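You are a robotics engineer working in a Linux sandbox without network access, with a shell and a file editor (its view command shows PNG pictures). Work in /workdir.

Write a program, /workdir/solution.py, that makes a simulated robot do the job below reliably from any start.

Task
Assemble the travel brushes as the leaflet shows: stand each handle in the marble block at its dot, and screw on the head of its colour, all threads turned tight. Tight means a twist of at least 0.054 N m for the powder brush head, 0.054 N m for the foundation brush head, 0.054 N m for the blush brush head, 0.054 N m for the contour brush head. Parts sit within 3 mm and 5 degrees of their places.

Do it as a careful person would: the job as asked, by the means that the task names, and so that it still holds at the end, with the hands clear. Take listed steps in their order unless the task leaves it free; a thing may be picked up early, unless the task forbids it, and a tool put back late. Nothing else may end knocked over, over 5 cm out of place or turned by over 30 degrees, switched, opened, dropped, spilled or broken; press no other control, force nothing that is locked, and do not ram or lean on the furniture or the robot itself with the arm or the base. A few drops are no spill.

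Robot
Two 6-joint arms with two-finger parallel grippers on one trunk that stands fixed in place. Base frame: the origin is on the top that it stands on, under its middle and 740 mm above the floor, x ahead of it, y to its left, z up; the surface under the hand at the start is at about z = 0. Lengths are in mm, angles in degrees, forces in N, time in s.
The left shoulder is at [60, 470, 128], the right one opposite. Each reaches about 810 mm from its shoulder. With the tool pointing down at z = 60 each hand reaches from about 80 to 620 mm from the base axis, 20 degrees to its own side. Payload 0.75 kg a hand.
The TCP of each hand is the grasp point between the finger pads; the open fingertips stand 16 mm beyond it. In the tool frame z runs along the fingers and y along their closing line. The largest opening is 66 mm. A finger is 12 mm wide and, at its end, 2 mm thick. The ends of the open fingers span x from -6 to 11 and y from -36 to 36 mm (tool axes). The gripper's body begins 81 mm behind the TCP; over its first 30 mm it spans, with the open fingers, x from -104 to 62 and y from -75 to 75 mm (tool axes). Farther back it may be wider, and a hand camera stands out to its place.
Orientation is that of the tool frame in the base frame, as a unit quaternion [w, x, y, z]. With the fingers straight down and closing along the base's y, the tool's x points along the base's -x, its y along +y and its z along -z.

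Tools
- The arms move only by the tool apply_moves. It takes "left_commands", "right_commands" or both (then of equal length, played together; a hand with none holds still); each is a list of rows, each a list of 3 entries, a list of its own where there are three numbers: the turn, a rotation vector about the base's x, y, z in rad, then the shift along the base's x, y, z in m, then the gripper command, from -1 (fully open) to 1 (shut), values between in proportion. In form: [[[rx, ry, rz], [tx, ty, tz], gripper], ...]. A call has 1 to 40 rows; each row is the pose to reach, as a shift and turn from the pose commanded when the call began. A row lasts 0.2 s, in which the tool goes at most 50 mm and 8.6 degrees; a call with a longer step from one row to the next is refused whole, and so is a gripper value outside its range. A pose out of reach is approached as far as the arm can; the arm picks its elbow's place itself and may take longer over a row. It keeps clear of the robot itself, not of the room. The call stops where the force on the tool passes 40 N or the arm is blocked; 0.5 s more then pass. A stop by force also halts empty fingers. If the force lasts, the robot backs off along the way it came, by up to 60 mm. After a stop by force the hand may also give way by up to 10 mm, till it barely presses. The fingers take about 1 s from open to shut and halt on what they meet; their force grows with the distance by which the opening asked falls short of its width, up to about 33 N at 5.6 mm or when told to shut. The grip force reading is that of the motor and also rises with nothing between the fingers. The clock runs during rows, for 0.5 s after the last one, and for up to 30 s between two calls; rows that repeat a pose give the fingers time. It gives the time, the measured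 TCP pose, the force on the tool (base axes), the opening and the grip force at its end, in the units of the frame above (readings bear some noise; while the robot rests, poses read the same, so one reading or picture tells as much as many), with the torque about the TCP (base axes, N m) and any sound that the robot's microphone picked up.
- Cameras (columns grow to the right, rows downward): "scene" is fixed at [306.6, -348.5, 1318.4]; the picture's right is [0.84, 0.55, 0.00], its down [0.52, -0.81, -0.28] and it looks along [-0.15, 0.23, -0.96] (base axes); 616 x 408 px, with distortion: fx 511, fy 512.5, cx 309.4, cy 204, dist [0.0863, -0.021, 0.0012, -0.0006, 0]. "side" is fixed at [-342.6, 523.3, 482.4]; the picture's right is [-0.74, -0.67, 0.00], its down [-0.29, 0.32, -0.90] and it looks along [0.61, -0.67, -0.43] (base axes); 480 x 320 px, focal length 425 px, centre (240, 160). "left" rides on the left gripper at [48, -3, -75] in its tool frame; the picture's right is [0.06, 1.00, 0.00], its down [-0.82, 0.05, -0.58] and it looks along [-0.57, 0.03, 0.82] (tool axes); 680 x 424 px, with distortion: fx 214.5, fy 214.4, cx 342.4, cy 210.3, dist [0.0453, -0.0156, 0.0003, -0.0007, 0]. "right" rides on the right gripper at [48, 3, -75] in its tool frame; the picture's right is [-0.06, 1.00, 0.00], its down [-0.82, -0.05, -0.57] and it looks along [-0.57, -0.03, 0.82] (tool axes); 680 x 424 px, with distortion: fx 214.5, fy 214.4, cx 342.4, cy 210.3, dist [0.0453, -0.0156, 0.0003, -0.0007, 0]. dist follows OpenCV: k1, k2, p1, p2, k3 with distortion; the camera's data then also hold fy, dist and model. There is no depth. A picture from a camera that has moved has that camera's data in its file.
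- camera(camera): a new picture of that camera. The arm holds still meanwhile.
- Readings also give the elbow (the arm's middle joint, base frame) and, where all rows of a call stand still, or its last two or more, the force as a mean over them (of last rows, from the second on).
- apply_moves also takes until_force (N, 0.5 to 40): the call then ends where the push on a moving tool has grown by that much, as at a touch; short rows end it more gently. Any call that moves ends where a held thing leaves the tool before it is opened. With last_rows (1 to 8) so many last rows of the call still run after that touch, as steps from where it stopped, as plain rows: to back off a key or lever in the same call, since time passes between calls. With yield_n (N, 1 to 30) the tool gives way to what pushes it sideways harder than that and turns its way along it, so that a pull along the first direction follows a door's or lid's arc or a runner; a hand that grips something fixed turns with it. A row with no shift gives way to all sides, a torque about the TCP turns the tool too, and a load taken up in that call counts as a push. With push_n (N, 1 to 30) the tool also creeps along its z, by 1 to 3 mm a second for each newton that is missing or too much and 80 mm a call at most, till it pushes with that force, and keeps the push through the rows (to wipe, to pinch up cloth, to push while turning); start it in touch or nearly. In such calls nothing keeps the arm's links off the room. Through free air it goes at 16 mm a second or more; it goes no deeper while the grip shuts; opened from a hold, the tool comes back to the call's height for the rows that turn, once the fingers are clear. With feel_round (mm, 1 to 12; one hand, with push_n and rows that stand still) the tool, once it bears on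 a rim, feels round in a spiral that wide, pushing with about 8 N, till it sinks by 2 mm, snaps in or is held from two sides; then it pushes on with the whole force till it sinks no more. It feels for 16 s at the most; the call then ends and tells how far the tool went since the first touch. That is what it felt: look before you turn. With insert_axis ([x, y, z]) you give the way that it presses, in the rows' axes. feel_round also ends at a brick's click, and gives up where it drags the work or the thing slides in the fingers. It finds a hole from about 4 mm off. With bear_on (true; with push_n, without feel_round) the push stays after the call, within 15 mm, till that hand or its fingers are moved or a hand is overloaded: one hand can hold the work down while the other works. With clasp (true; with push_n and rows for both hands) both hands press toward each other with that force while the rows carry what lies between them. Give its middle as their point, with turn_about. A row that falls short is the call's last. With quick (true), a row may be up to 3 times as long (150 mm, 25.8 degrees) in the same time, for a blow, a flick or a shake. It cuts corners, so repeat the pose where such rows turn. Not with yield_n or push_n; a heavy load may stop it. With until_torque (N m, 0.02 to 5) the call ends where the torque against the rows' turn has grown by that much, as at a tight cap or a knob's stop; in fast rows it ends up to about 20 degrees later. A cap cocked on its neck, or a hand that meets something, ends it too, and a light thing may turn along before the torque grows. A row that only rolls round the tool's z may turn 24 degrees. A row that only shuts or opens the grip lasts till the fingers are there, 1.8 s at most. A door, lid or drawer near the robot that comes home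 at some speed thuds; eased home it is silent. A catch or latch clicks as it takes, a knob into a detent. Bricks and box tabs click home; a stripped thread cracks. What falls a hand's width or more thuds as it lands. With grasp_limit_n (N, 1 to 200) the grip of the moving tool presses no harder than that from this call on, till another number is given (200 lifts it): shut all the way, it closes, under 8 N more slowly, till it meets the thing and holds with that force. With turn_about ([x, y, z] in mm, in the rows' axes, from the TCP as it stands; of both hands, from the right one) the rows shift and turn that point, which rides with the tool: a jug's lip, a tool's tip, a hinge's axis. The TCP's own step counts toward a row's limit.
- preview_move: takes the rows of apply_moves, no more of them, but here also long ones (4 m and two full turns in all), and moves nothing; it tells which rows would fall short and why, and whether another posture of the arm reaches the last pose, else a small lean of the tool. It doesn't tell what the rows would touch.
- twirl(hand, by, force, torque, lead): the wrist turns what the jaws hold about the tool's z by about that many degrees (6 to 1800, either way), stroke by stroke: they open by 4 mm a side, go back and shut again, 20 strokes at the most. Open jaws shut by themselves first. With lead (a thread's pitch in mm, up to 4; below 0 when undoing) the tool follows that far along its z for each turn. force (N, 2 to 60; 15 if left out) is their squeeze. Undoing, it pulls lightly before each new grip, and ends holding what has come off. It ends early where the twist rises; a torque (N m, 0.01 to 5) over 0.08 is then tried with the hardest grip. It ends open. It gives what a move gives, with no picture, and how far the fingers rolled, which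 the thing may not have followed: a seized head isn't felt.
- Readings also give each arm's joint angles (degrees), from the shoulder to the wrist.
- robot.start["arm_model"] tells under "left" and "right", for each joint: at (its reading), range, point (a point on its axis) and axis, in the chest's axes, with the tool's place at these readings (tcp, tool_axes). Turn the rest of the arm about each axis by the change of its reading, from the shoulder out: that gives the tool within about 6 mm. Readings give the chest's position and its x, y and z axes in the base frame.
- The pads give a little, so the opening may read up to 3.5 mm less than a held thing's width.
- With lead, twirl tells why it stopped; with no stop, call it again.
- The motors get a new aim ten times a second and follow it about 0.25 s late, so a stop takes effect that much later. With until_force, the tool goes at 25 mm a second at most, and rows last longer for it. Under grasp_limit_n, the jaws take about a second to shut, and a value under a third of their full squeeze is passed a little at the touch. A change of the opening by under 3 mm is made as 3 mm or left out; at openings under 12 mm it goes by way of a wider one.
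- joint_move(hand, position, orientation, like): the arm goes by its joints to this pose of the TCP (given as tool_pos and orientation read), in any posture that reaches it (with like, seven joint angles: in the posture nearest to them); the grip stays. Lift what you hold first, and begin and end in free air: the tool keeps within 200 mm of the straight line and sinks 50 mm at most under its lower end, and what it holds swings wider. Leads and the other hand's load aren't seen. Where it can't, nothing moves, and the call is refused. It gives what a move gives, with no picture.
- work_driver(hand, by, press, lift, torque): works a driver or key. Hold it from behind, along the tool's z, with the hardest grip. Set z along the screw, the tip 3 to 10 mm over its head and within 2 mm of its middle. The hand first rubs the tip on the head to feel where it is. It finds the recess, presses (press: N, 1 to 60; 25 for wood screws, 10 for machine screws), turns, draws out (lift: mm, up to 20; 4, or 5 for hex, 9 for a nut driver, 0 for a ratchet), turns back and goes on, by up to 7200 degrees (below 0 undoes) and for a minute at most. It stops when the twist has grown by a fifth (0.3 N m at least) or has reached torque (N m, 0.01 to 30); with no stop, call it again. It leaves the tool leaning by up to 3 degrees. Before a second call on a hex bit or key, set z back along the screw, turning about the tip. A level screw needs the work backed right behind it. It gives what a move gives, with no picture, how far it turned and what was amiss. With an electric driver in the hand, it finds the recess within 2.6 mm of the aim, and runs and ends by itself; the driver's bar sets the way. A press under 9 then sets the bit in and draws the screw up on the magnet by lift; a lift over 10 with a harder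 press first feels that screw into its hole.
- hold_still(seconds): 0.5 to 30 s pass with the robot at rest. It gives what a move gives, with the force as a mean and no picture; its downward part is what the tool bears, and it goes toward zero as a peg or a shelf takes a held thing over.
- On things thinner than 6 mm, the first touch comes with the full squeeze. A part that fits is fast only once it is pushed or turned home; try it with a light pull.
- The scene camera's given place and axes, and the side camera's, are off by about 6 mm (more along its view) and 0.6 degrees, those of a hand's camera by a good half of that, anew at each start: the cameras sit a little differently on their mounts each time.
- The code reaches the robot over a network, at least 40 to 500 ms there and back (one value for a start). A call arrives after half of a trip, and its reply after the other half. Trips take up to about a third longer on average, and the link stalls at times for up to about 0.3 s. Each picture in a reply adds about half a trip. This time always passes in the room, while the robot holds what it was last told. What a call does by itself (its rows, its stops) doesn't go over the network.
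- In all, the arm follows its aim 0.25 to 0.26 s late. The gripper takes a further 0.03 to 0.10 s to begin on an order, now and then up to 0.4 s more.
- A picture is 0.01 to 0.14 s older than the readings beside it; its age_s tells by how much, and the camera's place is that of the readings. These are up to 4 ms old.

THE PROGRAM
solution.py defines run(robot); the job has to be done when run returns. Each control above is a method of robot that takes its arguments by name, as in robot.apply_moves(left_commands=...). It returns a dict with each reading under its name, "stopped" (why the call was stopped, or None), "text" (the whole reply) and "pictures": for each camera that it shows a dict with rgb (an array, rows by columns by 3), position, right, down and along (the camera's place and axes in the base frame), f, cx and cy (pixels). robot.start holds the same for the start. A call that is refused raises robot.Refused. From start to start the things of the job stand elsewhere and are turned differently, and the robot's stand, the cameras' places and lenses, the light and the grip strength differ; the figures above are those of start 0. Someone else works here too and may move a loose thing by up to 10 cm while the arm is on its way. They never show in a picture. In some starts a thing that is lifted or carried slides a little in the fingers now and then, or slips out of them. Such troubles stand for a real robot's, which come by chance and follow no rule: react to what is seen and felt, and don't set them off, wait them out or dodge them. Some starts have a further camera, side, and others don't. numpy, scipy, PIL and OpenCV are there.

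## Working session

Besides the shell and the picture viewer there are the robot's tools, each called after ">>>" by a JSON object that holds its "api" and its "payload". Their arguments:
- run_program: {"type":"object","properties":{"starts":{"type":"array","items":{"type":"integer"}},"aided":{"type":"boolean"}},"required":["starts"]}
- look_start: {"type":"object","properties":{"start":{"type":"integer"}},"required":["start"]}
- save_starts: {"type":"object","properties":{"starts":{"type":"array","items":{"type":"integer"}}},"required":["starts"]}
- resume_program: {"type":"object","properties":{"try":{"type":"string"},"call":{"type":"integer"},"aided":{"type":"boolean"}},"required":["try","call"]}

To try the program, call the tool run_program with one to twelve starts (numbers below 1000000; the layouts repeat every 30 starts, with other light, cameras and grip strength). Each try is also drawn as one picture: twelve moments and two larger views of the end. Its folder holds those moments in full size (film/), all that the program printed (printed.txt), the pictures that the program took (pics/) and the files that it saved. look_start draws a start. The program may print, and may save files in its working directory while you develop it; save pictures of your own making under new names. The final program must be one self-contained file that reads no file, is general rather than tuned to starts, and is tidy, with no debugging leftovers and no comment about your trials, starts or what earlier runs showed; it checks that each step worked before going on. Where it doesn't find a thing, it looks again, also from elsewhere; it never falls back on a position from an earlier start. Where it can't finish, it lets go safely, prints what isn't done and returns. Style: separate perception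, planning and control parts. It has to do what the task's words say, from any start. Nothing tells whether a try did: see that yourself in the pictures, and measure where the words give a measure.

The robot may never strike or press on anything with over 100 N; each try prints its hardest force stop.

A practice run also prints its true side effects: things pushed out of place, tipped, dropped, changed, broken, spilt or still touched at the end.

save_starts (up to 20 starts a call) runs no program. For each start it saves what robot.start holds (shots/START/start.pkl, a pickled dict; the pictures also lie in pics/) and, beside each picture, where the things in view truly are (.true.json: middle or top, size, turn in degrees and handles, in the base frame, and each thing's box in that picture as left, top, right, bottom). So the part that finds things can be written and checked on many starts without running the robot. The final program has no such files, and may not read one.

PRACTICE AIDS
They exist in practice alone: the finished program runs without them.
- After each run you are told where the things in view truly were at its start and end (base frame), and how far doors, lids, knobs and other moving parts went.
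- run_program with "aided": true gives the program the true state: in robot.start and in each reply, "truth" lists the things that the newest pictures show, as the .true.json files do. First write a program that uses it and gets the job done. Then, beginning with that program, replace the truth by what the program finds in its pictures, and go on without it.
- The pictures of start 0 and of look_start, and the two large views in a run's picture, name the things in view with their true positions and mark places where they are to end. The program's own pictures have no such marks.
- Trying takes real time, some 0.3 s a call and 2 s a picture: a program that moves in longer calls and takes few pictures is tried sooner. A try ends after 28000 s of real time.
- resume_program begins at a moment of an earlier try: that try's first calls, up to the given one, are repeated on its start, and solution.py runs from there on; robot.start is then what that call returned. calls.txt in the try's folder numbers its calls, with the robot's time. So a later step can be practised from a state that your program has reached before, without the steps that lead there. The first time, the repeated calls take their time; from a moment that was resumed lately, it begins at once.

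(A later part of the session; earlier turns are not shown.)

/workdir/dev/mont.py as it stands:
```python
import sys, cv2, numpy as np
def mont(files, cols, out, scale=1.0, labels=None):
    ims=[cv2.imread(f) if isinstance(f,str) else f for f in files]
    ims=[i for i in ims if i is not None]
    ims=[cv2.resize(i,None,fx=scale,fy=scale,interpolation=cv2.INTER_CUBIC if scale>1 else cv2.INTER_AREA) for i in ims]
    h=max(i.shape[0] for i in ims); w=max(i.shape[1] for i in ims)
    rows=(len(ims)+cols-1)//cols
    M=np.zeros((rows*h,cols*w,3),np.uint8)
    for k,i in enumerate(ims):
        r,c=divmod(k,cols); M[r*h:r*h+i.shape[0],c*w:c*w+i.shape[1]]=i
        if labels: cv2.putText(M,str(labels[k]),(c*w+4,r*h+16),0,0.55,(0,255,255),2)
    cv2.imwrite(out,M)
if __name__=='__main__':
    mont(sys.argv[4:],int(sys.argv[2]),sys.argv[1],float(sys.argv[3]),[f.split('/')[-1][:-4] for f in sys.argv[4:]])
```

```bash
cd /workdir && cp solution.py old/final_042.py && cat src/q_job.py && cat runs/042_start116/printed.txt && ls runs/042_start116 runs/042_start116/pics | head -30
```

```text
# ======================================================================================
# Control: the job
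# ======================================================================================

ATTEMPTS = 5


class Job:
    """Fits the parts in the leaflet's order, checks each, and tries again after trouble."""

    def __init__(self, robot):
        self.robot = robot
        self.table = Table()
        left, right = self.arms = Arm(robot, "left", self.table), Arm(robot, "right", self.table)
        left.other, right.other = right, left
        self.scout = Scout(robot, self.arms, self.table)

    def succeeds(self, step, *arguments):
        """Run a step, and tell whether it worked."""
        try:
            step(*arguments)
        except (Trouble, self.robot.Refused, ValueError, cv2.error) as trouble:
            print(f"Trouble: {trouble}.")
            import traceback; note("TROUBLE", trouble, [f.name for f in traceback.extract_tb(trouble.__traceback__)])  #DEV
            return False
        return True

    def holder(self, part):
        return next((arm for arm in self.arms if arm.held is part), None)

    def pick_up(self, part, placers):
        """A standing part is best taken by a placer, a lying one by the arm that then hands it to a placer."""
        near = sorted(self.arms, key=lambda arm: np.linalg.norm(part.middle - arm.kinematics.shoulder))
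        for arm in sorted(near, key=lambda arm: (arm if part.standing else arm.other) not in placers):
            plan = plan_top_grip(arm, part, part.pose) if part.standing else plan_side_grip(arm, part)
            if plan is not None:
                note("pick up", arm.hand, part, np.degrees(plan) if part.standing else (plan.hug, np.degrees([plan.roll, plan.lean])))  #DEV
                return (take_standing if part.standing else take_lying)(arm, part, plan)
        raise Trouble(f"no arm can take {part} where it is")

    def free_hands(self, keep=None):
        for arm in self.arms:
            if arm.held not in (None, keep):
                put_down(arm, *self.scout.find_spot(arm))

    def fetch(self, part, placers):
        """Get the part into the hand of a placer, gripped from above."""
        if self.holder(part) is None:
            self.pick_up(part, placers)
        if not is_from_above(self.holder(part).hold):
            hand_over(self.holder(part), self.holder(part).other)
        arm = self.holder(part)
        if arm not in placers:
            put_down(arm, *self.scout.find_spot(arm, arm.other))
            self.pick_up(part, placers)
        return self.holder(part)

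    def locate(self, part):
        """Find a part. One that is nowhere else may have fallen into its place."""
        if not self.succeeds(self.scout.find, part):
            part.in_place, part.pose = True, self.table.place_of(part)
            if part not in self.scout.rises([part]):
                part.in_place, part.pose = False, None
                raise Trouble(f"{part} is not in its place either")

    def fit(self, part):
        self.free_hands(part)
        if part.in_place:
            self.check_place(part, self.scout.rises([part]))
        elif part.pose is None:
            self.locate(part)
        placers = choose_placers(self.arms, part)
        arm = placers[-1] if part.in_place else self.fetch(part, placers)
        if isinstance(part, Handle):
            (press_home if part.in_place else stand_handle)(arm, part)
        else:
            (reach_head if part.in_place else set_head)(arm, part)
            screw_tight(arm, part)
        self.confirm(part, self.scout.rises([part], arm))

    def check_place(self, part, rises):
        """A part that was not seen in its place is looked for elsewhere."""
        if part not in rises:
            part.forget()
            part.in_place = False
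            if not self.succeeds(self.scout.find, part):
                print(f"Not confirmed: {part} in its place.")
                part.in_place, part.pose = True, self.table.place_of(part)

    def confirm(self, part, rises):
        """A part is done unless it is found elsewhere, or seen to stand too high."""
        part.done = False
        self.check_place(part, rises)
        if not part.in_place:
            raise Trouble(f"{part} is not in its place")
        if rises.get(part, 0.0) > HEIGHT_TOLERANCE:
            raise Trouble(f"{part} stands too high")
        part.done = True

    def withdraw(self, arm):
        """Take a hand away from whatever it was at."""
        if arm.parked:
            return
        if arm.held is not None and not arm.held.in_place:
            arm.set_opening(0.0)
            if arm.grips(arm.held):
                return arm.move(shifted(arm.tool, Z * np.clip(160 - arm.tool[2, 3], 0, 45)), step=12)
            arm.held.forget()
        arm.held = None
        if arm.opening < WORKING_OPENING:
            arm.set_opening(WORKING_OPENING)
        if arm.tool[2, 3] < 160 or np.linalg.norm(arm.tool[:3, 3] - arm.other.tool[:3, 3]) < 120:
            arm.move(backed(arm.tool, 50), step=12)

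    def recover(self, keep_hold):
        """Clear the hands, and have everything that is loose looked for anew."""
        for arm in sorted(self.arms, key=lambda arm: arm.held is not None):
            self.succeeds(self.withdraw, arm)
            self.succeeds(arm.park)
        if not keep_hold:
            self.succeeds(self.free_hands)
        for part in self.table.parts:
            if not part.in_place and self.holder(part) is None:
                part.forget()
        self.succeeds(self.scout.find_block)

    def persist(self, part):
        for attempt in range(1, ATTEMPTS + 1):
            if part.done or self.succeeds(self.fit, part):
                return
            self.recover(keep_hold=attempt % 2 == 1 and attempt < ATTEMPTS)

    def inspect(self):
        """Look the finished brushes over, and fit anew a head that is no longer in its place."""
        heads = [head for head in self.table.heads.values() if head.done]
        rises = self.scout.rises(heads)
        for head in heads:
            if not self.succeeds(self.confirm, head, rises):
                self.persist(head)

    def assemble(self):
        handles, heads = self.table.handles, self.table.heads
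        for handle in handles.values():
            self.persist(handle)
            checkpoint(self, "handle_" + handle.colour)  #DEV
        for colour, head in heads.items():
            if handles[colour].done:
                self.persist(head)
            checkpoint(self, "head_" + head.colour)  #DEV
        self.succeeds(self.inspect)

    def run(self):
        if any(self.succeeds(self.scout.get_bearings) for _ in range(3)):
            checkpoint(self, "bearings")  #DEV
            self.assemble()
        self.succeeds(self.free_hands)
        for arm in self.arms:
            self.succeeds(arm.park)
        undone = [str(part) for part in self.table.parts if not part.done]
        print("Not done: " + ", ".join(undone) + "." if undone else "All four brushes are assembled.")


def run(robot):
    robot = Counting(robot)  #DEV
    Job(robot).run()
Trouble: the black handle stands too high.
Trouble: the black handle stands too high.
Trouble: the black handle stands too high.
Trouble: the black handle stands too high.
Trouble: the black handle stands too high.
Not done: the black handle, the black head.
runs/042_start116:
calls.txt
film
film.png
pics
printed.txt
solution.py

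runs/042_start116/pics:
000_left.json
000_left.png
000_right.json
000_right.png
000_scene.json
000_scene.png
000_side.json
000_side.png
003_left.json
003_left.png
007_right.json
007_right.png
008_scene.json
008_scene.png
010_left.json
010_left.png
013_left.json
013_left.png
015_left.json
015_left.png
018_left.json
```

```bash
cd /workdir && cat src/p_place.py
```

```text
# ======================================================================================
# Control: standing a handle, and screwing on a head
# ======================================================================================

TURNING_SQUEEZES = (17, 24, 33)     # N; the pads slip on a tight head, which keeps its thread from stripping
TIGHT_TWIST = 0.1                   # N m; well above the 0.054 asked for, as the torque reading is noisy
FREE_TWIST = 0.03


def begin_placing(arm):
    """Bring the held part over its place, after a look from higher up. Gives the plan for putting it there."""
    arm.other.park()
    plan = plan_placing(arm, arm.held, arm.hold)[0]
    if plan is None:
        raise Trouble(f"the {arm.hand} arm cannot bring {arm.held} to its place")
    note("placing", arm.hand, arm.held, np.degrees(wrap(plan.yaw - heading(arm.table.block[:3, 0]))))  #DEV
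    for lookout in arm.planner.detours(arm.planner.posture(plan.tool(arm.hold, *plan.EXTREMES[0])))[1:2]:
        arm.travel(lookout)
        see_block(arm, arm.look(), 7.0)
    arm.travel(arm.planner.posture(plan.tool(arm.hold, *plan.EXTREMES[0])))
    view = arm.look()
    see_held(arm, view)
    see_block(arm, view, 7.0)
    return plan


def foot_offset(arm, plan):
    return plan.offset(apply(arm.tool, arm.hold[:3, 3]))


def enter_socket(arm, plan):
    """Dip the butt's low corner into the socket, slide it into the socket's corner, and right it as it goes in."""
    hold, tilt = arm.hold, plan.TILT
    arm.move(plan.tool(hold, 7, -2, tilt), step=6)
    arm.settle(plan.tool(hold, 7, -2, tilt), hold[:3, 3], across=1.0, along=3.0, tries=3)
    arm.move(plan.tool(hold, -0.5 - plan.lag, -2, tilt), step=3)
    log = [foot_offset(arm, plan)]  #DEV
    touch = min(foot_offset(arm, plan)[2], plan.TOUCH) - plan.lag
    arm.move(plan.tool(hold, touch - 0.5, 2, tilt), step=1.5)
    log += [foot_offset(arm, plan)]  #DEV
    plan.lag = np.clip(plan.lag + foot_offset(arm, plan)[2] - plan.TOUCH - 0.5, 0.0, 3.0)
    stops = ((touch - 4, 1.5, tilt), (-6, 0.7, tilt / 2), (-9, 0, 0))
    arm.pass_through([plan.tool(hold, *stop) for stop in stops], step=1.5)
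    note("enter socket", *log, foot_offset(arm, plan), arm.reply[arm.hand + "_contact_force"])  #DEV
    return foot_offset(arm, plan)[2] < -2.5


def let_down(arm, plan):
    """Lower a handle as far as it goes freely, and let go. Drawn back, it would bind and lift the block."""
    for depth in (15, 22, SOCKET_DEPTH):
        arm.move(plan.tool(arm.hold, -depth), step=3)
        note("lowered", foot_offset(arm, plan), arm.reply[arm.hand + "_contact_force"])  #DEV
        if foot_offset(arm, plan)[2] > 5 - depth:
            break
    let_go(arm, WORKING_OPENING, 55)
    plan.handle.pose = arm.table.place_of(plan.handle)
    tell(arm.robot.camera(camera=arm.hand), plan.handle)  #DEV


def stand_handle(arm, handle):
    plan = begin_placing(arm)
    for _ in range(5):
        arm.move(plan.tool(arm.hold, 14, -2, plan.TILT), step=8)
        view = arm.look()
        see_held(arm, view)
        see_block(arm, view, 1.5)
        if enter_socket(arm, plan):
            handle.in_place = True
            return let_down(arm, plan)
        arm.move(plan.tool(arm.hold, 8), step=4)
    raise Trouble(f"{handle} does not go into its socket")


def press_home(arm, handle):
    """Take a handle that has stuck in its socket again, and lower it the rest of the way."""
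    arm.other.park()
    plan = plan_placing(arm, handle)[0]
    arm.plan_opening(2 * handle.radius + 27)
    arm.travel(arm.planner.posture(backed(top_grip(handle, handle.pose, plan.yaw, handle.top_grip), 65)))
    view = arm.look()
    see_block(arm, view, 7.0)
    sighting = sight_in_place(view, handle, arm.table.parts)
    if sighting is not None and rise_of(sighting, handle) > HEIGHT_TOLERANCE:
        handle.pose, handle.doubt = sighting.pose, sighting.covariance
        close_in(arm, handle, plan.yaw, handle.top_grip, [])
        let_down(arm, plan)


def bear_down(arm, plan, depth, aside=0.0):
    """Aim the upright head this deep, circling a little to shake off friction.

    Gives how high its foot is then seen over the stud's tip. The readings won't do for that, as the arm flexes.
    """
    near, goal = plan.tool(arm.hold, 1.5 - depth, aside), plan.tool(arm.hold, -depth, aside)
    arm.pass_through([near, *(shifted(near, step) for step in ring(1.8, 5)), near, goal], step=2.5)
    view = arm.look()
    fit = follow_block(view, arm.table.block, 3.0, arm.table.parts)
    block = arm.table.block if fit is None else fit.pose
    return apply(inverse(block) @ view.tool, arm.hold[:3, 3])[2] - (HANDLE_LENGTH - SOCKET_DEPTH)


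def feel_tip(arm, plan):
    """Press the head's foot, set off centre, on the stud's tip.

    Gives the depth to aim at for that, and the foot's height there as it is read and as it is seen.
    """
    arm.pass_through([plan.tool(arm.hold, 4, plan.OFF_CENTRE), plan.tool(arm.hold, -3, plan.OFF_CENTRE)], step=3)
    log = [foot_offset(arm, plan)[2]]  #DEV
    for depth in (6, 9, 12):
        before = arm.tool[2, 3]
        arm.move(plan.tool(arm.hold, -depth, plan.OFF_CENTRE), step=3)
        log += [foot_offset(arm, plan)[2]]  #DEV
        if before - arm.tool[2, 3] < 1.3:
            break
    seen = bear_down(arm, plan, depth, plan.OFF_CENTRE)
    plan.lead -= 0.6 * foot_offset(arm, plan)[0]
    note("tip", foot_offset(arm, plan), depth, np.array(log), arm.reply[arm.hand + "_contact_force"], "SEEN", seen)  #DEV
    return depth, foot_offset(arm, plan)[2], seen


def enter_stud(arm, plan, depth, tip_read, tip_seen):
    """Touch the stud with the tilted foot, draw the foot across until its bore has caught the stud, and right it."""
    hold, tilt = arm.hold, plan.TILT
    arm.move(plan.tool(hold, tip_read + 7, 2.5, tilt), step=6)
    arm.settle(plan.tool(hold, tip_read + 7, 2.5, tilt), hold[:3, 3], across=0.8, along=3.0, tries=3)
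    log = [foot_offset(arm, plan)]  #DEV
    arm.move(plan.tool(hold, 0.5 - depth, 2.5, tilt), step=2.5)
    drift = foot_offset(arm, plan)[0]
    log += [foot_offset(arm, plan)]  #DEV
    arm.move(plan.tool(hold, -0.5 - depth, -7, tilt), step=1.2)
    log += [foot_offset(arm, plan)]  #DEV
    arm.pass_through([plan.tool(hold, -1 - depth, -1, tilt / 2), plan.tool(hold, -1.7 - depth)], step=1.2)
    plan.lead -= 0.5 * drift
    for _ in range(3):
        share = (tip_seen - bear_down(arm, plan, depth + STUD_LEAD_IN)) / STUD_LEAD_IN
        note("enter stud", tip_read, *log, foot_offset(arm, plan), arm.reply[arm.hand + "_contact_force"], "READ", tip_read - foot_offset(arm, plan)[2], "SUNK", share * STUD_LEAD_IN)  #DEV
        if not 0.4 < share < 0.85:
            break
    return share > 0.72


def set_head(arm, head):
    plan = begin_placing(arm)
    for _ in range(6):
        depth, tip_read, tip_seen = feel_tip(arm, plan)
        felt = arm.hold
        arm.pass_through([plan.tool(arm.hold, 8, 4.0), backed(plan.tool(arm.hold, 14), 0, -12)], step=6)
        if abs(tip_seen) > 2.5:
            slide_hold(arm, 0.8 * tip_seen)
        view = arm.look()
        see_held(arm, view)
        see_block(arm, view, 1.5)
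        plan.handle.doubt = spread([0.6, 0.6, 0.3], [0.4, 0.4, 2.0])
        see_part(arm, plan.handle, 0.1, view)
        change = arm.hold[2, 3] - felt[2, 3]
        if abs(change) < 1.5 and enter_stud(arm, plan, depth, tip_read - change, tip_seen - change):
            head.in_place, head.turned = True, 0.0
            arm.set_opening(WORKING_OPENING)
            arm.held, head.pose = None, arm.table.place_of(head)
            return
    raise Trouble(f"{head} does not go onto its stud")


def slide_hold(arm, farther):
    """The held part is this much farther out than thought: along the line of sight, where pictures tell little."""
    ray = arm.hold[:3, 3] - arm.model.mount()[:3, 3]
    arm.hold = shifted(arm.hold, ray * farther / ray[2])


def reach_head(arm, head):
    """Bring the open fingers around a head that is on its stud."""
    arm.other.park()
    plan = plan_placing(arm, head)[0]
    arm.plan_opening(WORKING_OPENING + 4)
    arm.travel(arm.planner.posture(backed(turning_grip(arm.table, head, plan.yaw), head.length - 3)))
    see_block(arm, arm.look(), 7.0)
    arm.settle(backed(turning_grip(arm.table, head, plan.yaw), head.length - 3), across=1.5, along=4.0)
    arm.move(turning_grip(arm.table, head, plan.yaw), step=8)


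def centre_on(arm, head):
    goal = turning_grip(arm.table, head, heading(-arm.tool[:3, 0]))
    arm.settle(goal, across=1.0, along=2.8, tries=3)
    arm.settle(goal, across=2.0, along=3.5)
    if np.linalg.norm(arm.miss(goal)[:3]) > 4.5:
        raise Trouble(f"the {arm.hand} hand does not come to {head}")


def grip_to_turn(arm, head, squeeze=TURNING_SQUEEZES[0]):
    arm.set_opening(0.0, grasp_limit_n=squeeze)
    if not arm.grips(head):
        raise Trouble(f"the fingers missed {head}")


def stroke(arm, head, start, end):
    """Turn the head with the last joint. Tells whether it went freely all the way."""
    arm.roll_to(start)
    centre_on(arm, head)
    grip_to_turn(arm, head)
    with suppress(Stopped):
        arm.roll_to(end, rad(15), until_torque=0.06)
    head.turned += abs(arm.joints[5] - start)
    note("stroke", np.degrees([start, arm.joints[5], head.turned]), arm.twist, apply(inverse(head.pose), arm.tool[:3, 3]), arm.opening)  #DEV
    arm.set_opening(WORKING_OPENING)
    return abs(arm.joints[5] - end) < rad(4)


def resisting_twist(arm, head, way, squeeze):
    """How much more torque a short turn takes with the head gripped than with the fingers open."""
    arm.roll_to(arm.aim[5] + way * rad(8), rad(5))
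    free = arm.twist
    grip_to_turn(arm, head, squeeze)
    arm.roll_to(arm.aim[5] + way * rad(12), rad(5))
    gain = arm.twist - free
    arm.set_opening(WORKING_OPENING)
    return gain


def mean_twist(arm, head, start, way, squeeze):
    """The resisting twist, taken again until its mean is clearly more or less than tight."""
    gains = []
    while len(gains) < 6:
        if len(gains) % 3 == 0:
            arm.roll_to(start)
            centre_on(arm, head)
        gains.append(resisting_twist(arm, head, way, squeeze))
        if len(gains) >= 3 and abs(np.mean(gains) - TIGHT_TWIST) > 0.05 / np.sqrt(len(gains)):
            break
    note("resisting", squeeze, np.array(gains), np.mean(gains))  #DEV
    return np.mean(gains)


def tighten(arm, head, start, way):
    """Turn against the thread's end, squeezing harder while the pads slip too easily. Tells whether it is tight."""
    for squeeze in TURNING_SQUEEZES:
        twist_felt = mean_twist(arm, head, start, way, squeeze)
        if not FREE_TWIST < twist_felt < TIGHT_TWIST:
            return twist_felt > FREE_TWIST
    return twist_felt > 0.75 * TIGHT_TWIST


def screw_tight(arm, head):
    """Turn the head stroke by stroke, until the pads slip on it. Near the thread's end the strokes are short."""
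    arm.move(turning_grip(arm.table, head, heading(-arm.tool[:3, 0])))
    first, last = plan_stroke(arm, head)
    way = np.sign(last - first)
    for _ in range(24):
        length = min(abs(last - first), max(THREAD_TURN + rad(20) - head.turned, rad(45)))
        went_freely = stroke(arm, head, first, first + way * length)
        if (head.turned > THREAD_TURN or not went_freely) and tighten(arm, head, first, way):
            arm.move(backed(arm.tool, head.length - 3), step=15)
            tell(arm.robot.camera(camera=arm.hand), head, arm.table.handles[head.colour])  #DEV
            return
    raise Trouble(f"{head} does not become tight")
```

```bash
cd /workdir && cat src/n_look.py
```

```text
# ======================================================================================
# Control: looking
# ======================================================================================


def see_part(arm, part, slack, view=None):
    """Bring a part's pose up to date. It may have shifted by `slack` against this hand's reckoning."""
    view = view or arm.look()
    doubt = part.doubt + spread(slack, slack / 8)
    sighting = follow_part(view, part, doubt, hidden_by(view, arm.table.parts, part))
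    if sighting.edges < 0.3:
        raise Trouble(f"{part} is not where it was")
    part.pose, part.doubt = sighting.pose, sighting.covariance
    return sighting


def recognise(arm, part):
    """As see_part, for the first look of a hand that has come to take a part from the table."""
    view = arm.look()
    sighting = see_part(arm, part, 6.5, view)
    paint = paint_seen(view, part, part.pose)
    note("recognise", part, paint, sighting.colours, sighting.edges)  #DEV
    unclear = paint is None and sighting.colours < 0.2
    if sighting.edges < (0.7 if unclear else 0.45) or paint not in (part.colour, None):
        raise Trouble(f"{part} is not where it was")


def see_held(arm, view):
    """Bring the hold on a part up to date. It counts as unchanged unless a slide fits clearly better."""
    part = arm.held
    if not arm.grips(part):
        raise Trouble(f"{part} has left the fingers")
    part.pose = view.tool @ arm.hold
    to_part = adjoint(inverse(arm.hold))
    still, slid = (follow_part(view, part, part.doubt + to_part @ slack @ to_part.T)
                   for slack in (spread(0.05, 0.05), spread([2.0, 0.05, 3.0], [0.1, 2.5, 0.1])))
    sighting = slid if slid.edges > still.edges + 0.12 else still
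    if sighting.edges < 0.6:
        swung = search_held(view, part, arm.hold)
        pads = apply(view.tool, SIDE_GRIP_POINT)
        slide = np.linalg.norm(apply(swung.pose @ inverse(part.pose), pads) - pads)
        note("SWUNG" if swung.edges > sighting.edges + 0.12 + 0.015 * slide else "unswung", sighting.edges, swung.edges, slide)  #DEV
        sighting = swung if swung.edges > sighting.edges + 0.12 + 0.015 * slide else sighting
    arm.hold, part.doubt = inverse(view.tool) @ sighting.pose, sighting.covariance
    part.pose = arm.tool @ arm.hold
    note("hold", "SLID" * (sighting is slid), arm.hold[:3, 3], arm.hold[:3, 2] * 57.3, sighting.edges)  #DEV


def see_block(arm, view, slack):
    """Bring the block's pose up to date."""
    table = arm.table
    fit = follow_block(view, table.block, slack, table.parts)
    if fit is None:
        raise Trouble("the block is not where it was")
    shift = max(np.linalg.norm(apply(fit.pose, socket) - apply(table.block, socket)) for socket in SOCKETS.values())
    table.set_block(fit.pose)
    if shift > 12 + 2 * slack:
        raise Trouble("the block has been moved")


class Scout:
    """Looks around for the things of the job."""

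    # The hand's yaw and pitch in degrees, and its camera's distance.
    BEARING_VIEWS = ((-85, 25, 310), (-90, 5, 240), (-150, 10, 210), (-75, 35, 190), (-10, 10, 210), (-45, 0, 180),
                     (-120, 25, 260), (-50, 20, 270), (-100, 15, 190), (-20, 20, 300))
    SEARCH_VIEWS = ((90, 22, 260), (170, 18, 260), (20, 22, 250), (-90, 20, 260))

    def __init__(self, robot, arms, table):
        self.robot, self.arms, self.table = robot, arms, table

    def overview(self):
        for arm in self.arms:
            arm.park()
        return View(self.robot.camera(camera="scene")["pictures"]["scene"])

    def get_bearings(self):
        """Find the leaflet and the block, and learn from the block where the hands truly are."""
        table = self.table
        table.leaflet = find_leaflet([View(self.robot.start["pictures"]["scene"])])
        for arm in self.arms:
            arm.draw_in()
            arm.take_aim()
            arm.park()
            view = arm.picture()
            fit = fit_fingers(view, arm.kinematics.forward(view.joints), arm.opening)
            note("fingers", fit.share, (inverse(fit.pose) @ view.camera)[:3, 3])  #DEV
            arm.model.set_seat(fit, view.camera)
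        scene = self.overview()
        table.leaflet = find_leaflet([scene]) if table.leaflet is None else table.leaflet
        calibration = Calibration({arm.hand: arm.model for arm in self.arms})
        views = []
        for arm in self.arms:
            views += [(arm, view) for view in self.study_block(arm, calibration)]
            calibration.refit()
            table.set_block(calibration.block)
            arm.park()
        for arm, view in views:
            view.camera = arm.model.tool(view.joints) @ arm.model.mount()
        table.leaflet = find_leaflet([scene] + [view for _, view in views])

    def study_block(self, arm, calibration):
        table, side, views, whites = self.table, SIDE[arm.hand], [], []
        for yaw, pitch, distance in self.BEARING_VIEWS:
            middle = np.array([250.0, 30.0, BLOCK_TOP]) if table.block is None else table.block[:3, 3]
            postures = (arm.planner.vantage(middle + Y * side * back, rad(yaw * side), rad(pitch), distance)
                        for back in (0, 30, 60, 100))
            q = next((q for q in postures if q is not None), None)
            if q is None:
                continue
            arm.travel(q)
            view = arm.look()
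            fit = search_block(view)
            note("block", fit and (fit.matched, round(fit.share, 2), fit.pose[:3, 3], np.degrees(heading(fit.pose[:3, 0])).round(1)), level=2)  #DEV
            if fit:
                calibration.add(arm.hand, view, fit)
                table.set_block(flat_pose(*fit.pose[:2, 3], BLOCK_TOP, heading(fit.pose[:3, 0])))
                views.append(view)
                whites.append(marble_colour(view, fit.pose))
            if len(views) == 6:
                break
        if len(views) < 2:
            raise Trouble(f"the {arm.hand} hand does not find the block")
        arm.white = np.median(whites, axis=0)
        return views

    def tour(self, stops):
        """Views of these places, each from the arm on its side, at the given yaw, pitch and distance."""
        for place, (yaw, pitch, distance) in stops:
            near = sorted(self.arms, key=lambda arm: np.linalg.norm(place - arm.kinematics.shoulder))
            for arm in sorted(near, key=lambda arm: arm.held is not None):
                q = arm.planner.vantage(place, rad(yaw), rad(pitch), distance)
                if q is not None:
                    arm.other.park()
                    arm.travel(q)
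                    yield arm, arm.look()
                    break

    def find_block(self):
        table = self.table
        fitted = [part for part in table.parts if part.in_place]
        places = [table.block[:3, 3] + shift for shift in (0, Y * 90, -Y * 90)]
        yaws = np.degrees(heading(table.block[:3, 0])) + np.array([90, 45, 135, 0, 180, -90])
        for arm, view in self.tour((place, (yaw, 15, 320)) for place in places for yaw in yaws):
            held = hidden_by(view, [arm.held] if arm.held else [])
            fit = search_block(view, fitted, held)
            note("find block", fit and (fit.matched, fit.share, fit.pose[:3, 3]))  #DEV
            if fit:
                return table.set_block(fit.pose)
        raise Trouble("the block is not to be found")

    def find(self, part):
        """Look for a part: where it last was, on the side where it is packed, then all over the table."""
        side = SIDE[part.packed_side]
        likely = [np.array([250.0, 250.0 * side, 10.0])]
        if part.last_pose is not None:
            likely.insert(0, np.r_[apply(part.last_pose, Z * part.length / 2)[:2], 10.0])
        elsewhere = [np.array([x, y * side, 10.0]) for x, y in
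                     ((250, 20), (250, -230), (120, 150), (120, -150), (370, 380), (370, -380), (390, 0))]
        stops = [(place, view) for place in likely for view in self.SEARCH_VIEWS[:3]]
        stops += [(place, view) for view in self.SEARCH_VIEWS for place in elsewhere]
        for _, view in self.tour(stops):
            self.scan(view, type(part))
            if part.pose is not None:
                return
        raise Trouble(f"{part} is not to be found")

    def find_spot(self, arm, taker=None):
        """A bare spot and a yaw for what the arm holds. Where the scene camera shows none, the hands look too."""
        stops = ((X * x, (yaw, 12, 380)) for x in (170, 300) for yaw in (90, -90))
        views = []
        for _, view in chain([(None, self.overview())], self.tour(stops)):
            views.append(view)
            plan = plan_put_down(arm, *bare_spots(views), taker)
            if plan is not None:
                return plan
        raise Trouble(f"there is no free spot for {arm.held}")

    def scan(self, view, kind):
        for part in self.table.parts:
            if isinstance(part, kind) and part.pose is None:
                sighting = search_part(view, part, self.table.may_hold, hidden_by(view, self.table.parts))
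                if sighting:
                    part.pose, part.doubt = sighting.pose, resting_doubt(part, sighting.pose, 3.0)
                    note("found", part, part.middle, part.pose[:3, 2], sighting.colours, sighting.edges)  #DEV

    def rises(self, parts, arm=None):
        """How far these parts stand above their places, as this hand sees it, or else as seen from the block's sides.

        Parts that are not seen at their places are left out.
        """
        table, rises = self.table, {}
        yaw = np.degrees(heading(table.block[:3, 0]))
        stops = [(table.block[:3, 3] + Z * 30, (yaw + turn, pitch, 230))
                 for pitch in (35, 20) for turn in (90, -90, 55, -125, 125, -55)]
        for viewer, view in islice(chain([(arm, arm.look())] if arm else [], self.tour(stops)), 4):
            with suppress(Trouble):
                see_block(viewer, view, 7.0)
                for part in parts:
                    sighting = sight_in_place(view, part, table.parts)
                    if sighting is not None:
                        rises[part] = min(rise_of(sighting, part), rises.get(part, np.inf))
            if all(rises.get(part, np.inf) < HEIGHT_TOLERANCE for part in parts):
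                break
        return rises
```

```bash
cd /workdir
grep -n "def sight_in_place" -A32 src/*.py; grep -n "def rise_of" -A8 src/*.py; grep -n "HEIGHT_TOLERANCE" src/*.py; grep -n "def follow_part" -A30 src/*.py; grep -n "def hidden_by" -A15 src/*.py; head -5 runs/042_start116/calls.txt; grep -n "camera" runs/042_start116/calls.txt | awk '{print}' | cut -c1-70 | sed -n 60,130p
```

```text
src/h_tracking.py:89:def sight_in_place(view, part, parts):
src/h_tracking.py-90-    """A part that is at its place, or straight above it; or None."""
src/h_tracking.py-91-    hidden, doubt = hidden_by(view, parts, part), spread([0.6, 0.6, 2.5], [0.5, 0.5, 3.0 if part.square else 0.01])
src/h_tracking.py-92-    sightings = [Sighting(view, part, part.pose @ pose(None, Z * rise), doubt, reaches, hidden)
src/h_tracking.py-93-                 for rise in range(0, 25 if part.square else 5, 4) for reaches in ((5, 3, 2, 2), (2, 2))]
src/h_tracking.py-94-    best = max(sightings, key=lambda sighting: sighting.edges - 0.004 * abs(rise_of(sighting, part)))
src/h_tracking.py-95-    note("in place?", part, rise_of(best, part), best.edges, paint_seen(view, part, best.pose, hidden), [(round(float(rise_of(s, part)), 1), round(s.edges, 2)) for s in sightings[::2]])  #DEV
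src/h_tracking.py-96-    return best if best.edges > 0.55 and paint_seen(view, part, best.pose, hidden) in (part.colour, None) else None
src/h_tracking.py-97-
src/h_tracking.py-98-
src/h_tracking.py-99-def rise_of(sighting, part):
src/h_tracking.py-100-    return apply(inverse(part.pose), sighting.pose[:3, 3])[2]
src/h_tracking.py:99:def rise_of(sighting, part):
src/h_tracking.py-100-    return apply(inverse(part.pose), sighting.pose[:3, 3])[2]
src/h_tracking.py:6:HEIGHT_TOLERANCE = 2.8      # how far a part may stand above its place
src/n_look.py:203:            if all(rises.get(part, np.inf) < HEIGHT_TOLERANCE for part in parts):
src/p_place.py:83:    if sighting is not None and rise_of(sighting, handle) > HEIGHT_TOLERANCE:
src/q_job.py:96:        if rises.get(part, 0.0) > HEIGHT_TOLERANCE:
src/h_tracking.py:23:def follow_part(view, part, doubt, hidden=None):
src/h_tracking.py-24-    """Look for a part near its pose. Gives the sighting, with pose and covariance weighed against the doubt."""
src/h_tracking.py-25-    prior = part.pose
src/h_tracking.py-26-    ray = part.middle - view.camera[:3, 3]
src/h_tracking.py-27-    scale = view.focal[0] / np.linalg.norm(ray)
src/h_tracking.py-28-    local_ray = np.r_[prior[:3, :3].T @ ray, 0, 0, 0]
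src/h_tracking.py-29-    widened = doubt + SIZE_DOUBT ** 2 * np.outer(local_ray, local_ray) + spread(0.1, 0.1)
src/h_tracking.py-30-    plane = prior[:3, :3].T @ turn_onto(Z, unit(ray))[:, :2]
src/h_tracking.py-31-    flat = plane.T @ widened[:3, :3] @ plane
src/h_tracking.py-32-    steps = np.stack(np.meshgrid(*[np.linspace(-3, 3, 21)] * 2), -1).reshape(-1, 2)
src/h_tracking.py-33-    offsets = steps @ (widened[:3, :3] @ plane @ np.linalg.inv(np.linalg.cholesky(flat)).T).T
src/h_tracking.py-34-    feet = apply(prior, offsets)
src/h_tracking.py-35-    scores = resemblance(view, part, feet, np.tile(prior[:3, 2], (len(feet), 1)), hidden)
src/h_tracking.py-36-    scores *= np.exp(-0.04 * (steps ** 2).sum(1))
src/h_tracking.py-37-    weights = np.maximum(scores - 0.8 * scores.max(), 1e-12)
src/h_tracking.py-38-    reach = min(3.0, 2 * np.sqrt(np.trace(flat)))
src/h_tracking.py-39-    reaches = tuple(max(2.0, scale * reach * share) for share in (1.0, 0.5, 0.25, 0.0))
src/h_tracking.py-40-
src/h_tracking.py-41-    def best_from(places):
src/h_tracking.py-42-        return max((Sighting(view, part, pose(prior[:3, :3], place), widened, reaches, hidden, prior)
src/h_tracking.py-43-                    for place in places), key=lambda candidate: candidate.edges * (0.3 + candidate.colours))
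src/h_tracking.py-44-
src/h_tracking.py-45-    sighting = best_from([prior[:3, 3], weights @ feet / weights.sum()])
src/h_tracking.py-46-    if sighting.edges < 0.7 and reach >= 3.0:
src/h_tracking.py-47-        sighting = best_from([sighting.pose[:3, 3], *feet.reshape(21, 21, 3)[4:17:3, 4:17:3].reshape(-1, 3)])
src/h_tracking.py-48-    gain = doubt @ np.linalg.inv(widened)
src/h_tracking.py-49-    change = untwist(inverse(prior) @ sighting.pose)
src/h_tracking.py-50-    sighting.pose = prior @ twist(gain @ change)
src/h_tracking.py-51-    sighting.covariance = doubt - gain @ (widened - sighting.covariance) @ gain.T
src/h_tracking.py-52-    note("follow", part, f"{sighting.colours:.2f}/{sighting.edges:.2f}", "raw", change * [1, 1, 1, 57.3, 57.3, 57.3], "at", sighting.pose[:3, 3], "sd", np.sqrt(np.diag(sighting.covariance))[:3])  #DEV
src/h_tracking.py-53-    return sighting
src/h_tracking.py:13:def hidden_by(view, parts, behind=None):
src/h_tracking.py-14-    """The pixels covered by those of these parts that are nearer than `behind`."""
src/h_tracking.py-15-    def distance(part):
src/h_tracking.py-16-        return np.linalg.norm(part.middle - view.camera[:3, 3])
src/h_tracking.py-17-
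src/h_tracking.py-18-    parts = [part for part in parts if part.pose is not None and part is not behind]
src/h_tracking.py-19-    nearer = [part for part in parts if behind is None or distance(part) < distance(behind)]
src/h_tracking.py-20-    return view.outline_mask([hull for part in nearer for hull in part_hulls(part)], 4)
src/h_tracking.py-21-
src/h_tracking.py-22-
src/h_tracking.py-23-def follow_part(view, part, doubt, hidden=None):
src/h_tracking.py-24-    """Look for a part near its pose. Gives the sighting, with pose and covariance weighed against the doubt."""
src/h_tracking.py-25-    prior = part.pose
src/h_tracking.py-26-    ray = part.middle - view.camera[:3, 3]
src/h_tracking.py-27-    scale = view.focal[0] / np.linalg.norm(ray)
src/h_tracking.py-28-    local_ray = np.r_[prior[:3, :3].T @ ray, 0, 0, 0]
1 0.9 s joint_move
2 3.5 s apply_moves
3 3.6 s camera
4 4.7 s joint_move
5 6.9 s apply_moves
198:198 376.9 s camera
203:203 382.5 s camera
205:205 389.0 s camera
207:207 392.8 s camera
209:209 395.1 s camera
211:211 396.9 s camera
220:220 407.1 s camera
223:223 415.7 s camera
225:225 417.4 s camera
227:227 420.6 s camera
237:237 439.3 s camera
247:247 458.2 s camera
257:257 476.9 s camera
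267:267 495.0 s camera
277:277 513.9 s camera
279:279 516.4 s camera
282:282 526.5 s camera
285:285 537.7 s camera
289:289 548.8 s camera
291:291 551.5 s camera
294:294 561.7 s camera
297:297 573.0 s camera
300:300 585.8 s camera
303:303 597.5 s camera
304:304 598.2 s camera
306:306 600.8 s camera
309:309 611.0 s camera
312:312 622.1 s camera
315:315 632.0 s camera
317:317 634.7 s camera
320:320 644.8 s camera
323:323 655.9 s camera
326:326 668.7 s camera
329:329 680.4 s camera
330:330 681.0 s camera
332:332 683.5 s camera
335:335 693.6 s camera
338:338 704.7 s camera
341:341 714.5 s camera
343:343 717.1 s camera
346:346 727.4 s camera
349:349 738.6 s camera
352:352 751.4 s camera
355:355 763.2 s camera
356:356 763.8 s camera
358:358 766.4 s camera
361:361 776.5 s camera
364:364 787.6 s camera
367:367 797.3 s camera
369:369 800.0 s camera
372:372 810.1 s camera
375:375 821.3 s camera
378:378 834.1 s camera
381:381 846.0 s camera
382:382 846.7 s camera
384:384 849.2 s camera
387:387 859.4 s camera
390:390 870.5 s camera
393:393 880.3 s camera
395:395 884.7 s camera
397:397 888.5 s camera
399:399 890.6 s camera
401:401 892.6 s camera
406:406 898.1 s camera
408:408 901.9 s camera
410:410 903.7 s camera
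415:415 913.2 s camera
417:417 915.5 s camera
421:421 922.8 s camera
423:423 925.1 s camera
429:429 936.8 s camera
```

View /workdir/runs/042_start116/film.png

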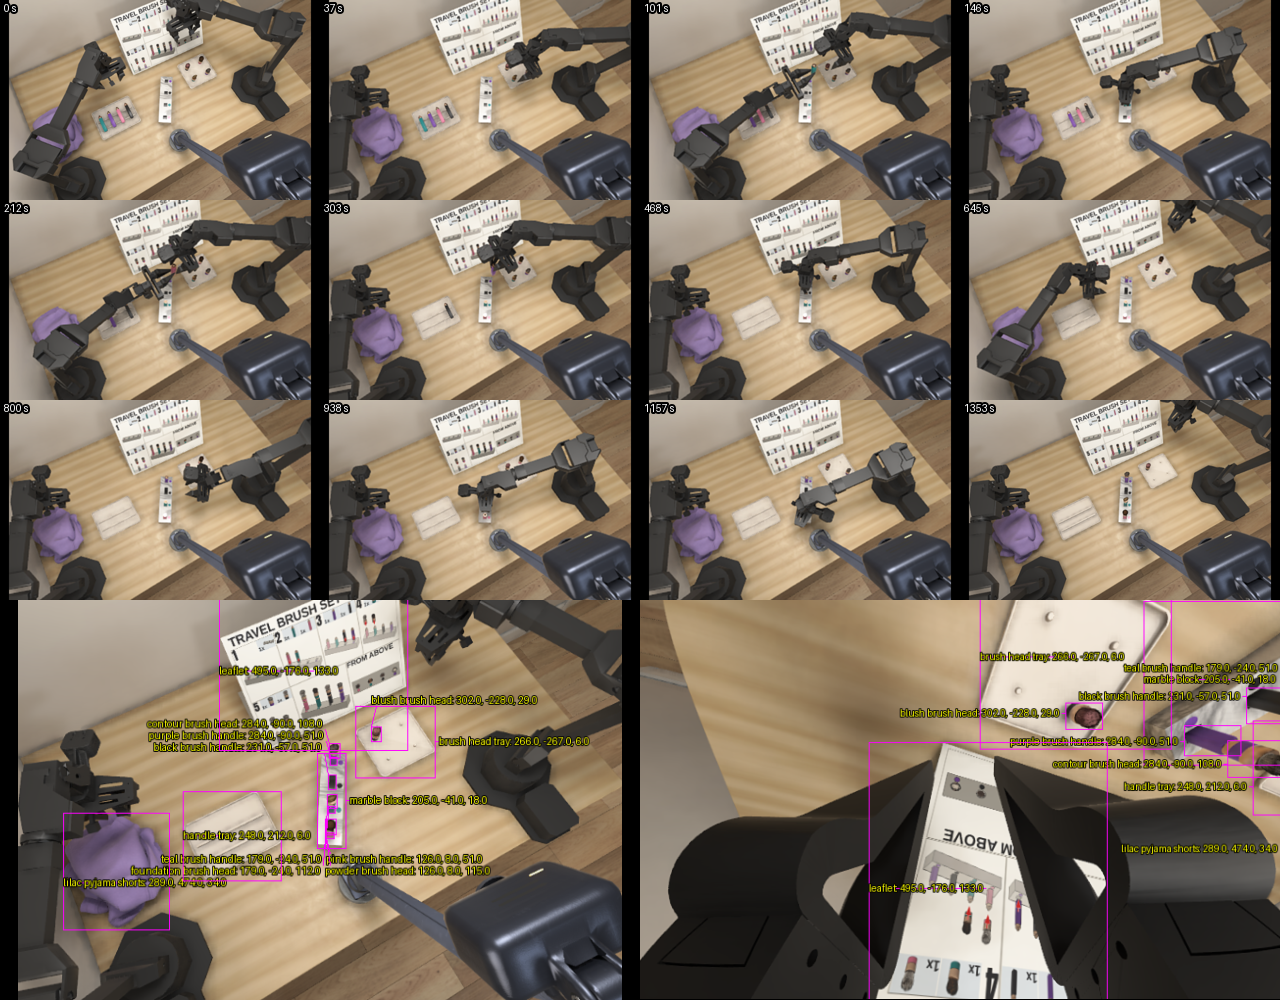

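```bash
cd /workdir && ls runs/042_start116/pics | grep png | sed -n 66,90p | tr '\n' ' '; sed -n 222,232p runs/042_start116/calls.txt;  sed -n 272,282p runs/042_start116/calls.txt; cat dev/vm.py; cat dev/x_common.py dev/exp12.py | head -80
```

```text
240_left.png 242_right.png 244_right.png 247_right.png 256_right.png 259_right.png 261_right.png 264_right.png 274_right.png 285_right.png 296_right.png 307_right.png 317_right.png 319_right.png 323_left.png 326_right.png 331_right.png 333_right.png 336_left.png 339_right.png 343_left.png 346_right.png 347_right.png 349_right.png 353_left.png 222 415.5 s apply_moves
223 415.7 s camera
224 417.2 s apply_moves
225 417.4 s camera
226 420.3 s apply_moves
227 420.6 s camera
228 423.4 s apply_moves
229 424.3 s apply_moves
230 425.2 s apply_moves
231 426.1 s apply_moves
232 428.0 s apply_moves
272 503.8 s apply_moves
273 508.9 s apply_moves
274 510.6 s apply_moves
275 511.9 s apply_moves
276 513.6 s apply_moves
277 513.9 s camera
278 516.2 s apply_moves
279 516.4 s camera
280 521.0 s apply_moves
281 526.3 s apply_moves
282 526.5 s camera
import sys; sys.path.insert(0,'/workdir/dev')
import build,cv2,numpy as np
from mont import mont
g=build.load()
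run=sys.argv[1]; cols=int(sys.argv[2]); sc=float(sys.argv[3]); crop=None; ns=[]
for a in sys.argv[4:]:
    if ':' in a: crop=[int(x) for x in a.split(':')]
    else: ns.append(int(a))
ims=[g['load_view'](run,n).bgr for n in ns]
if crop: ims=[i[crop[1]:crop[3],crop[0]:crop[2]] for i in ims]
mont(ims,cols,'/workdir/view/m.png',sc,ns)
def true_pose(p,t):
    c=np.array(t['centre'])
    if isinstance(p,Handle):
        h=rot(Z*rad(t['yaw']+90))@X; return part_pose(c-h*42.5,h)
    return part_pose(np.r_[c[:2],4.],Z)
def from_truth(job,kind=Part):
    T=truths(job.robot.start)
    for p in job.table.parts:
        if isinstance(p,kind) and p.pose is None:
            p.pose=true_pose(p,T[true_name(p)]); p.doubt=resting_doubt(p,p.pose,2.0)
def run(robot):
    try: run1(robot)
    except Exception:
        import traceback; note(traceback.format_exc())
_enter=enter_stud
def enter_stud(arm,plan,*a):
    r=_enter(arm,plan,*a)
    T=truths(arm.robot.camera(camera=arm.hand)).get(true_name(arm.held))
    if T: z=T['foot_top_z'][0]; note('ENTERED? mine',r,'true',z<91.6,z)
    return r
def run1(robot): Job(Counting(robot)).run()
```

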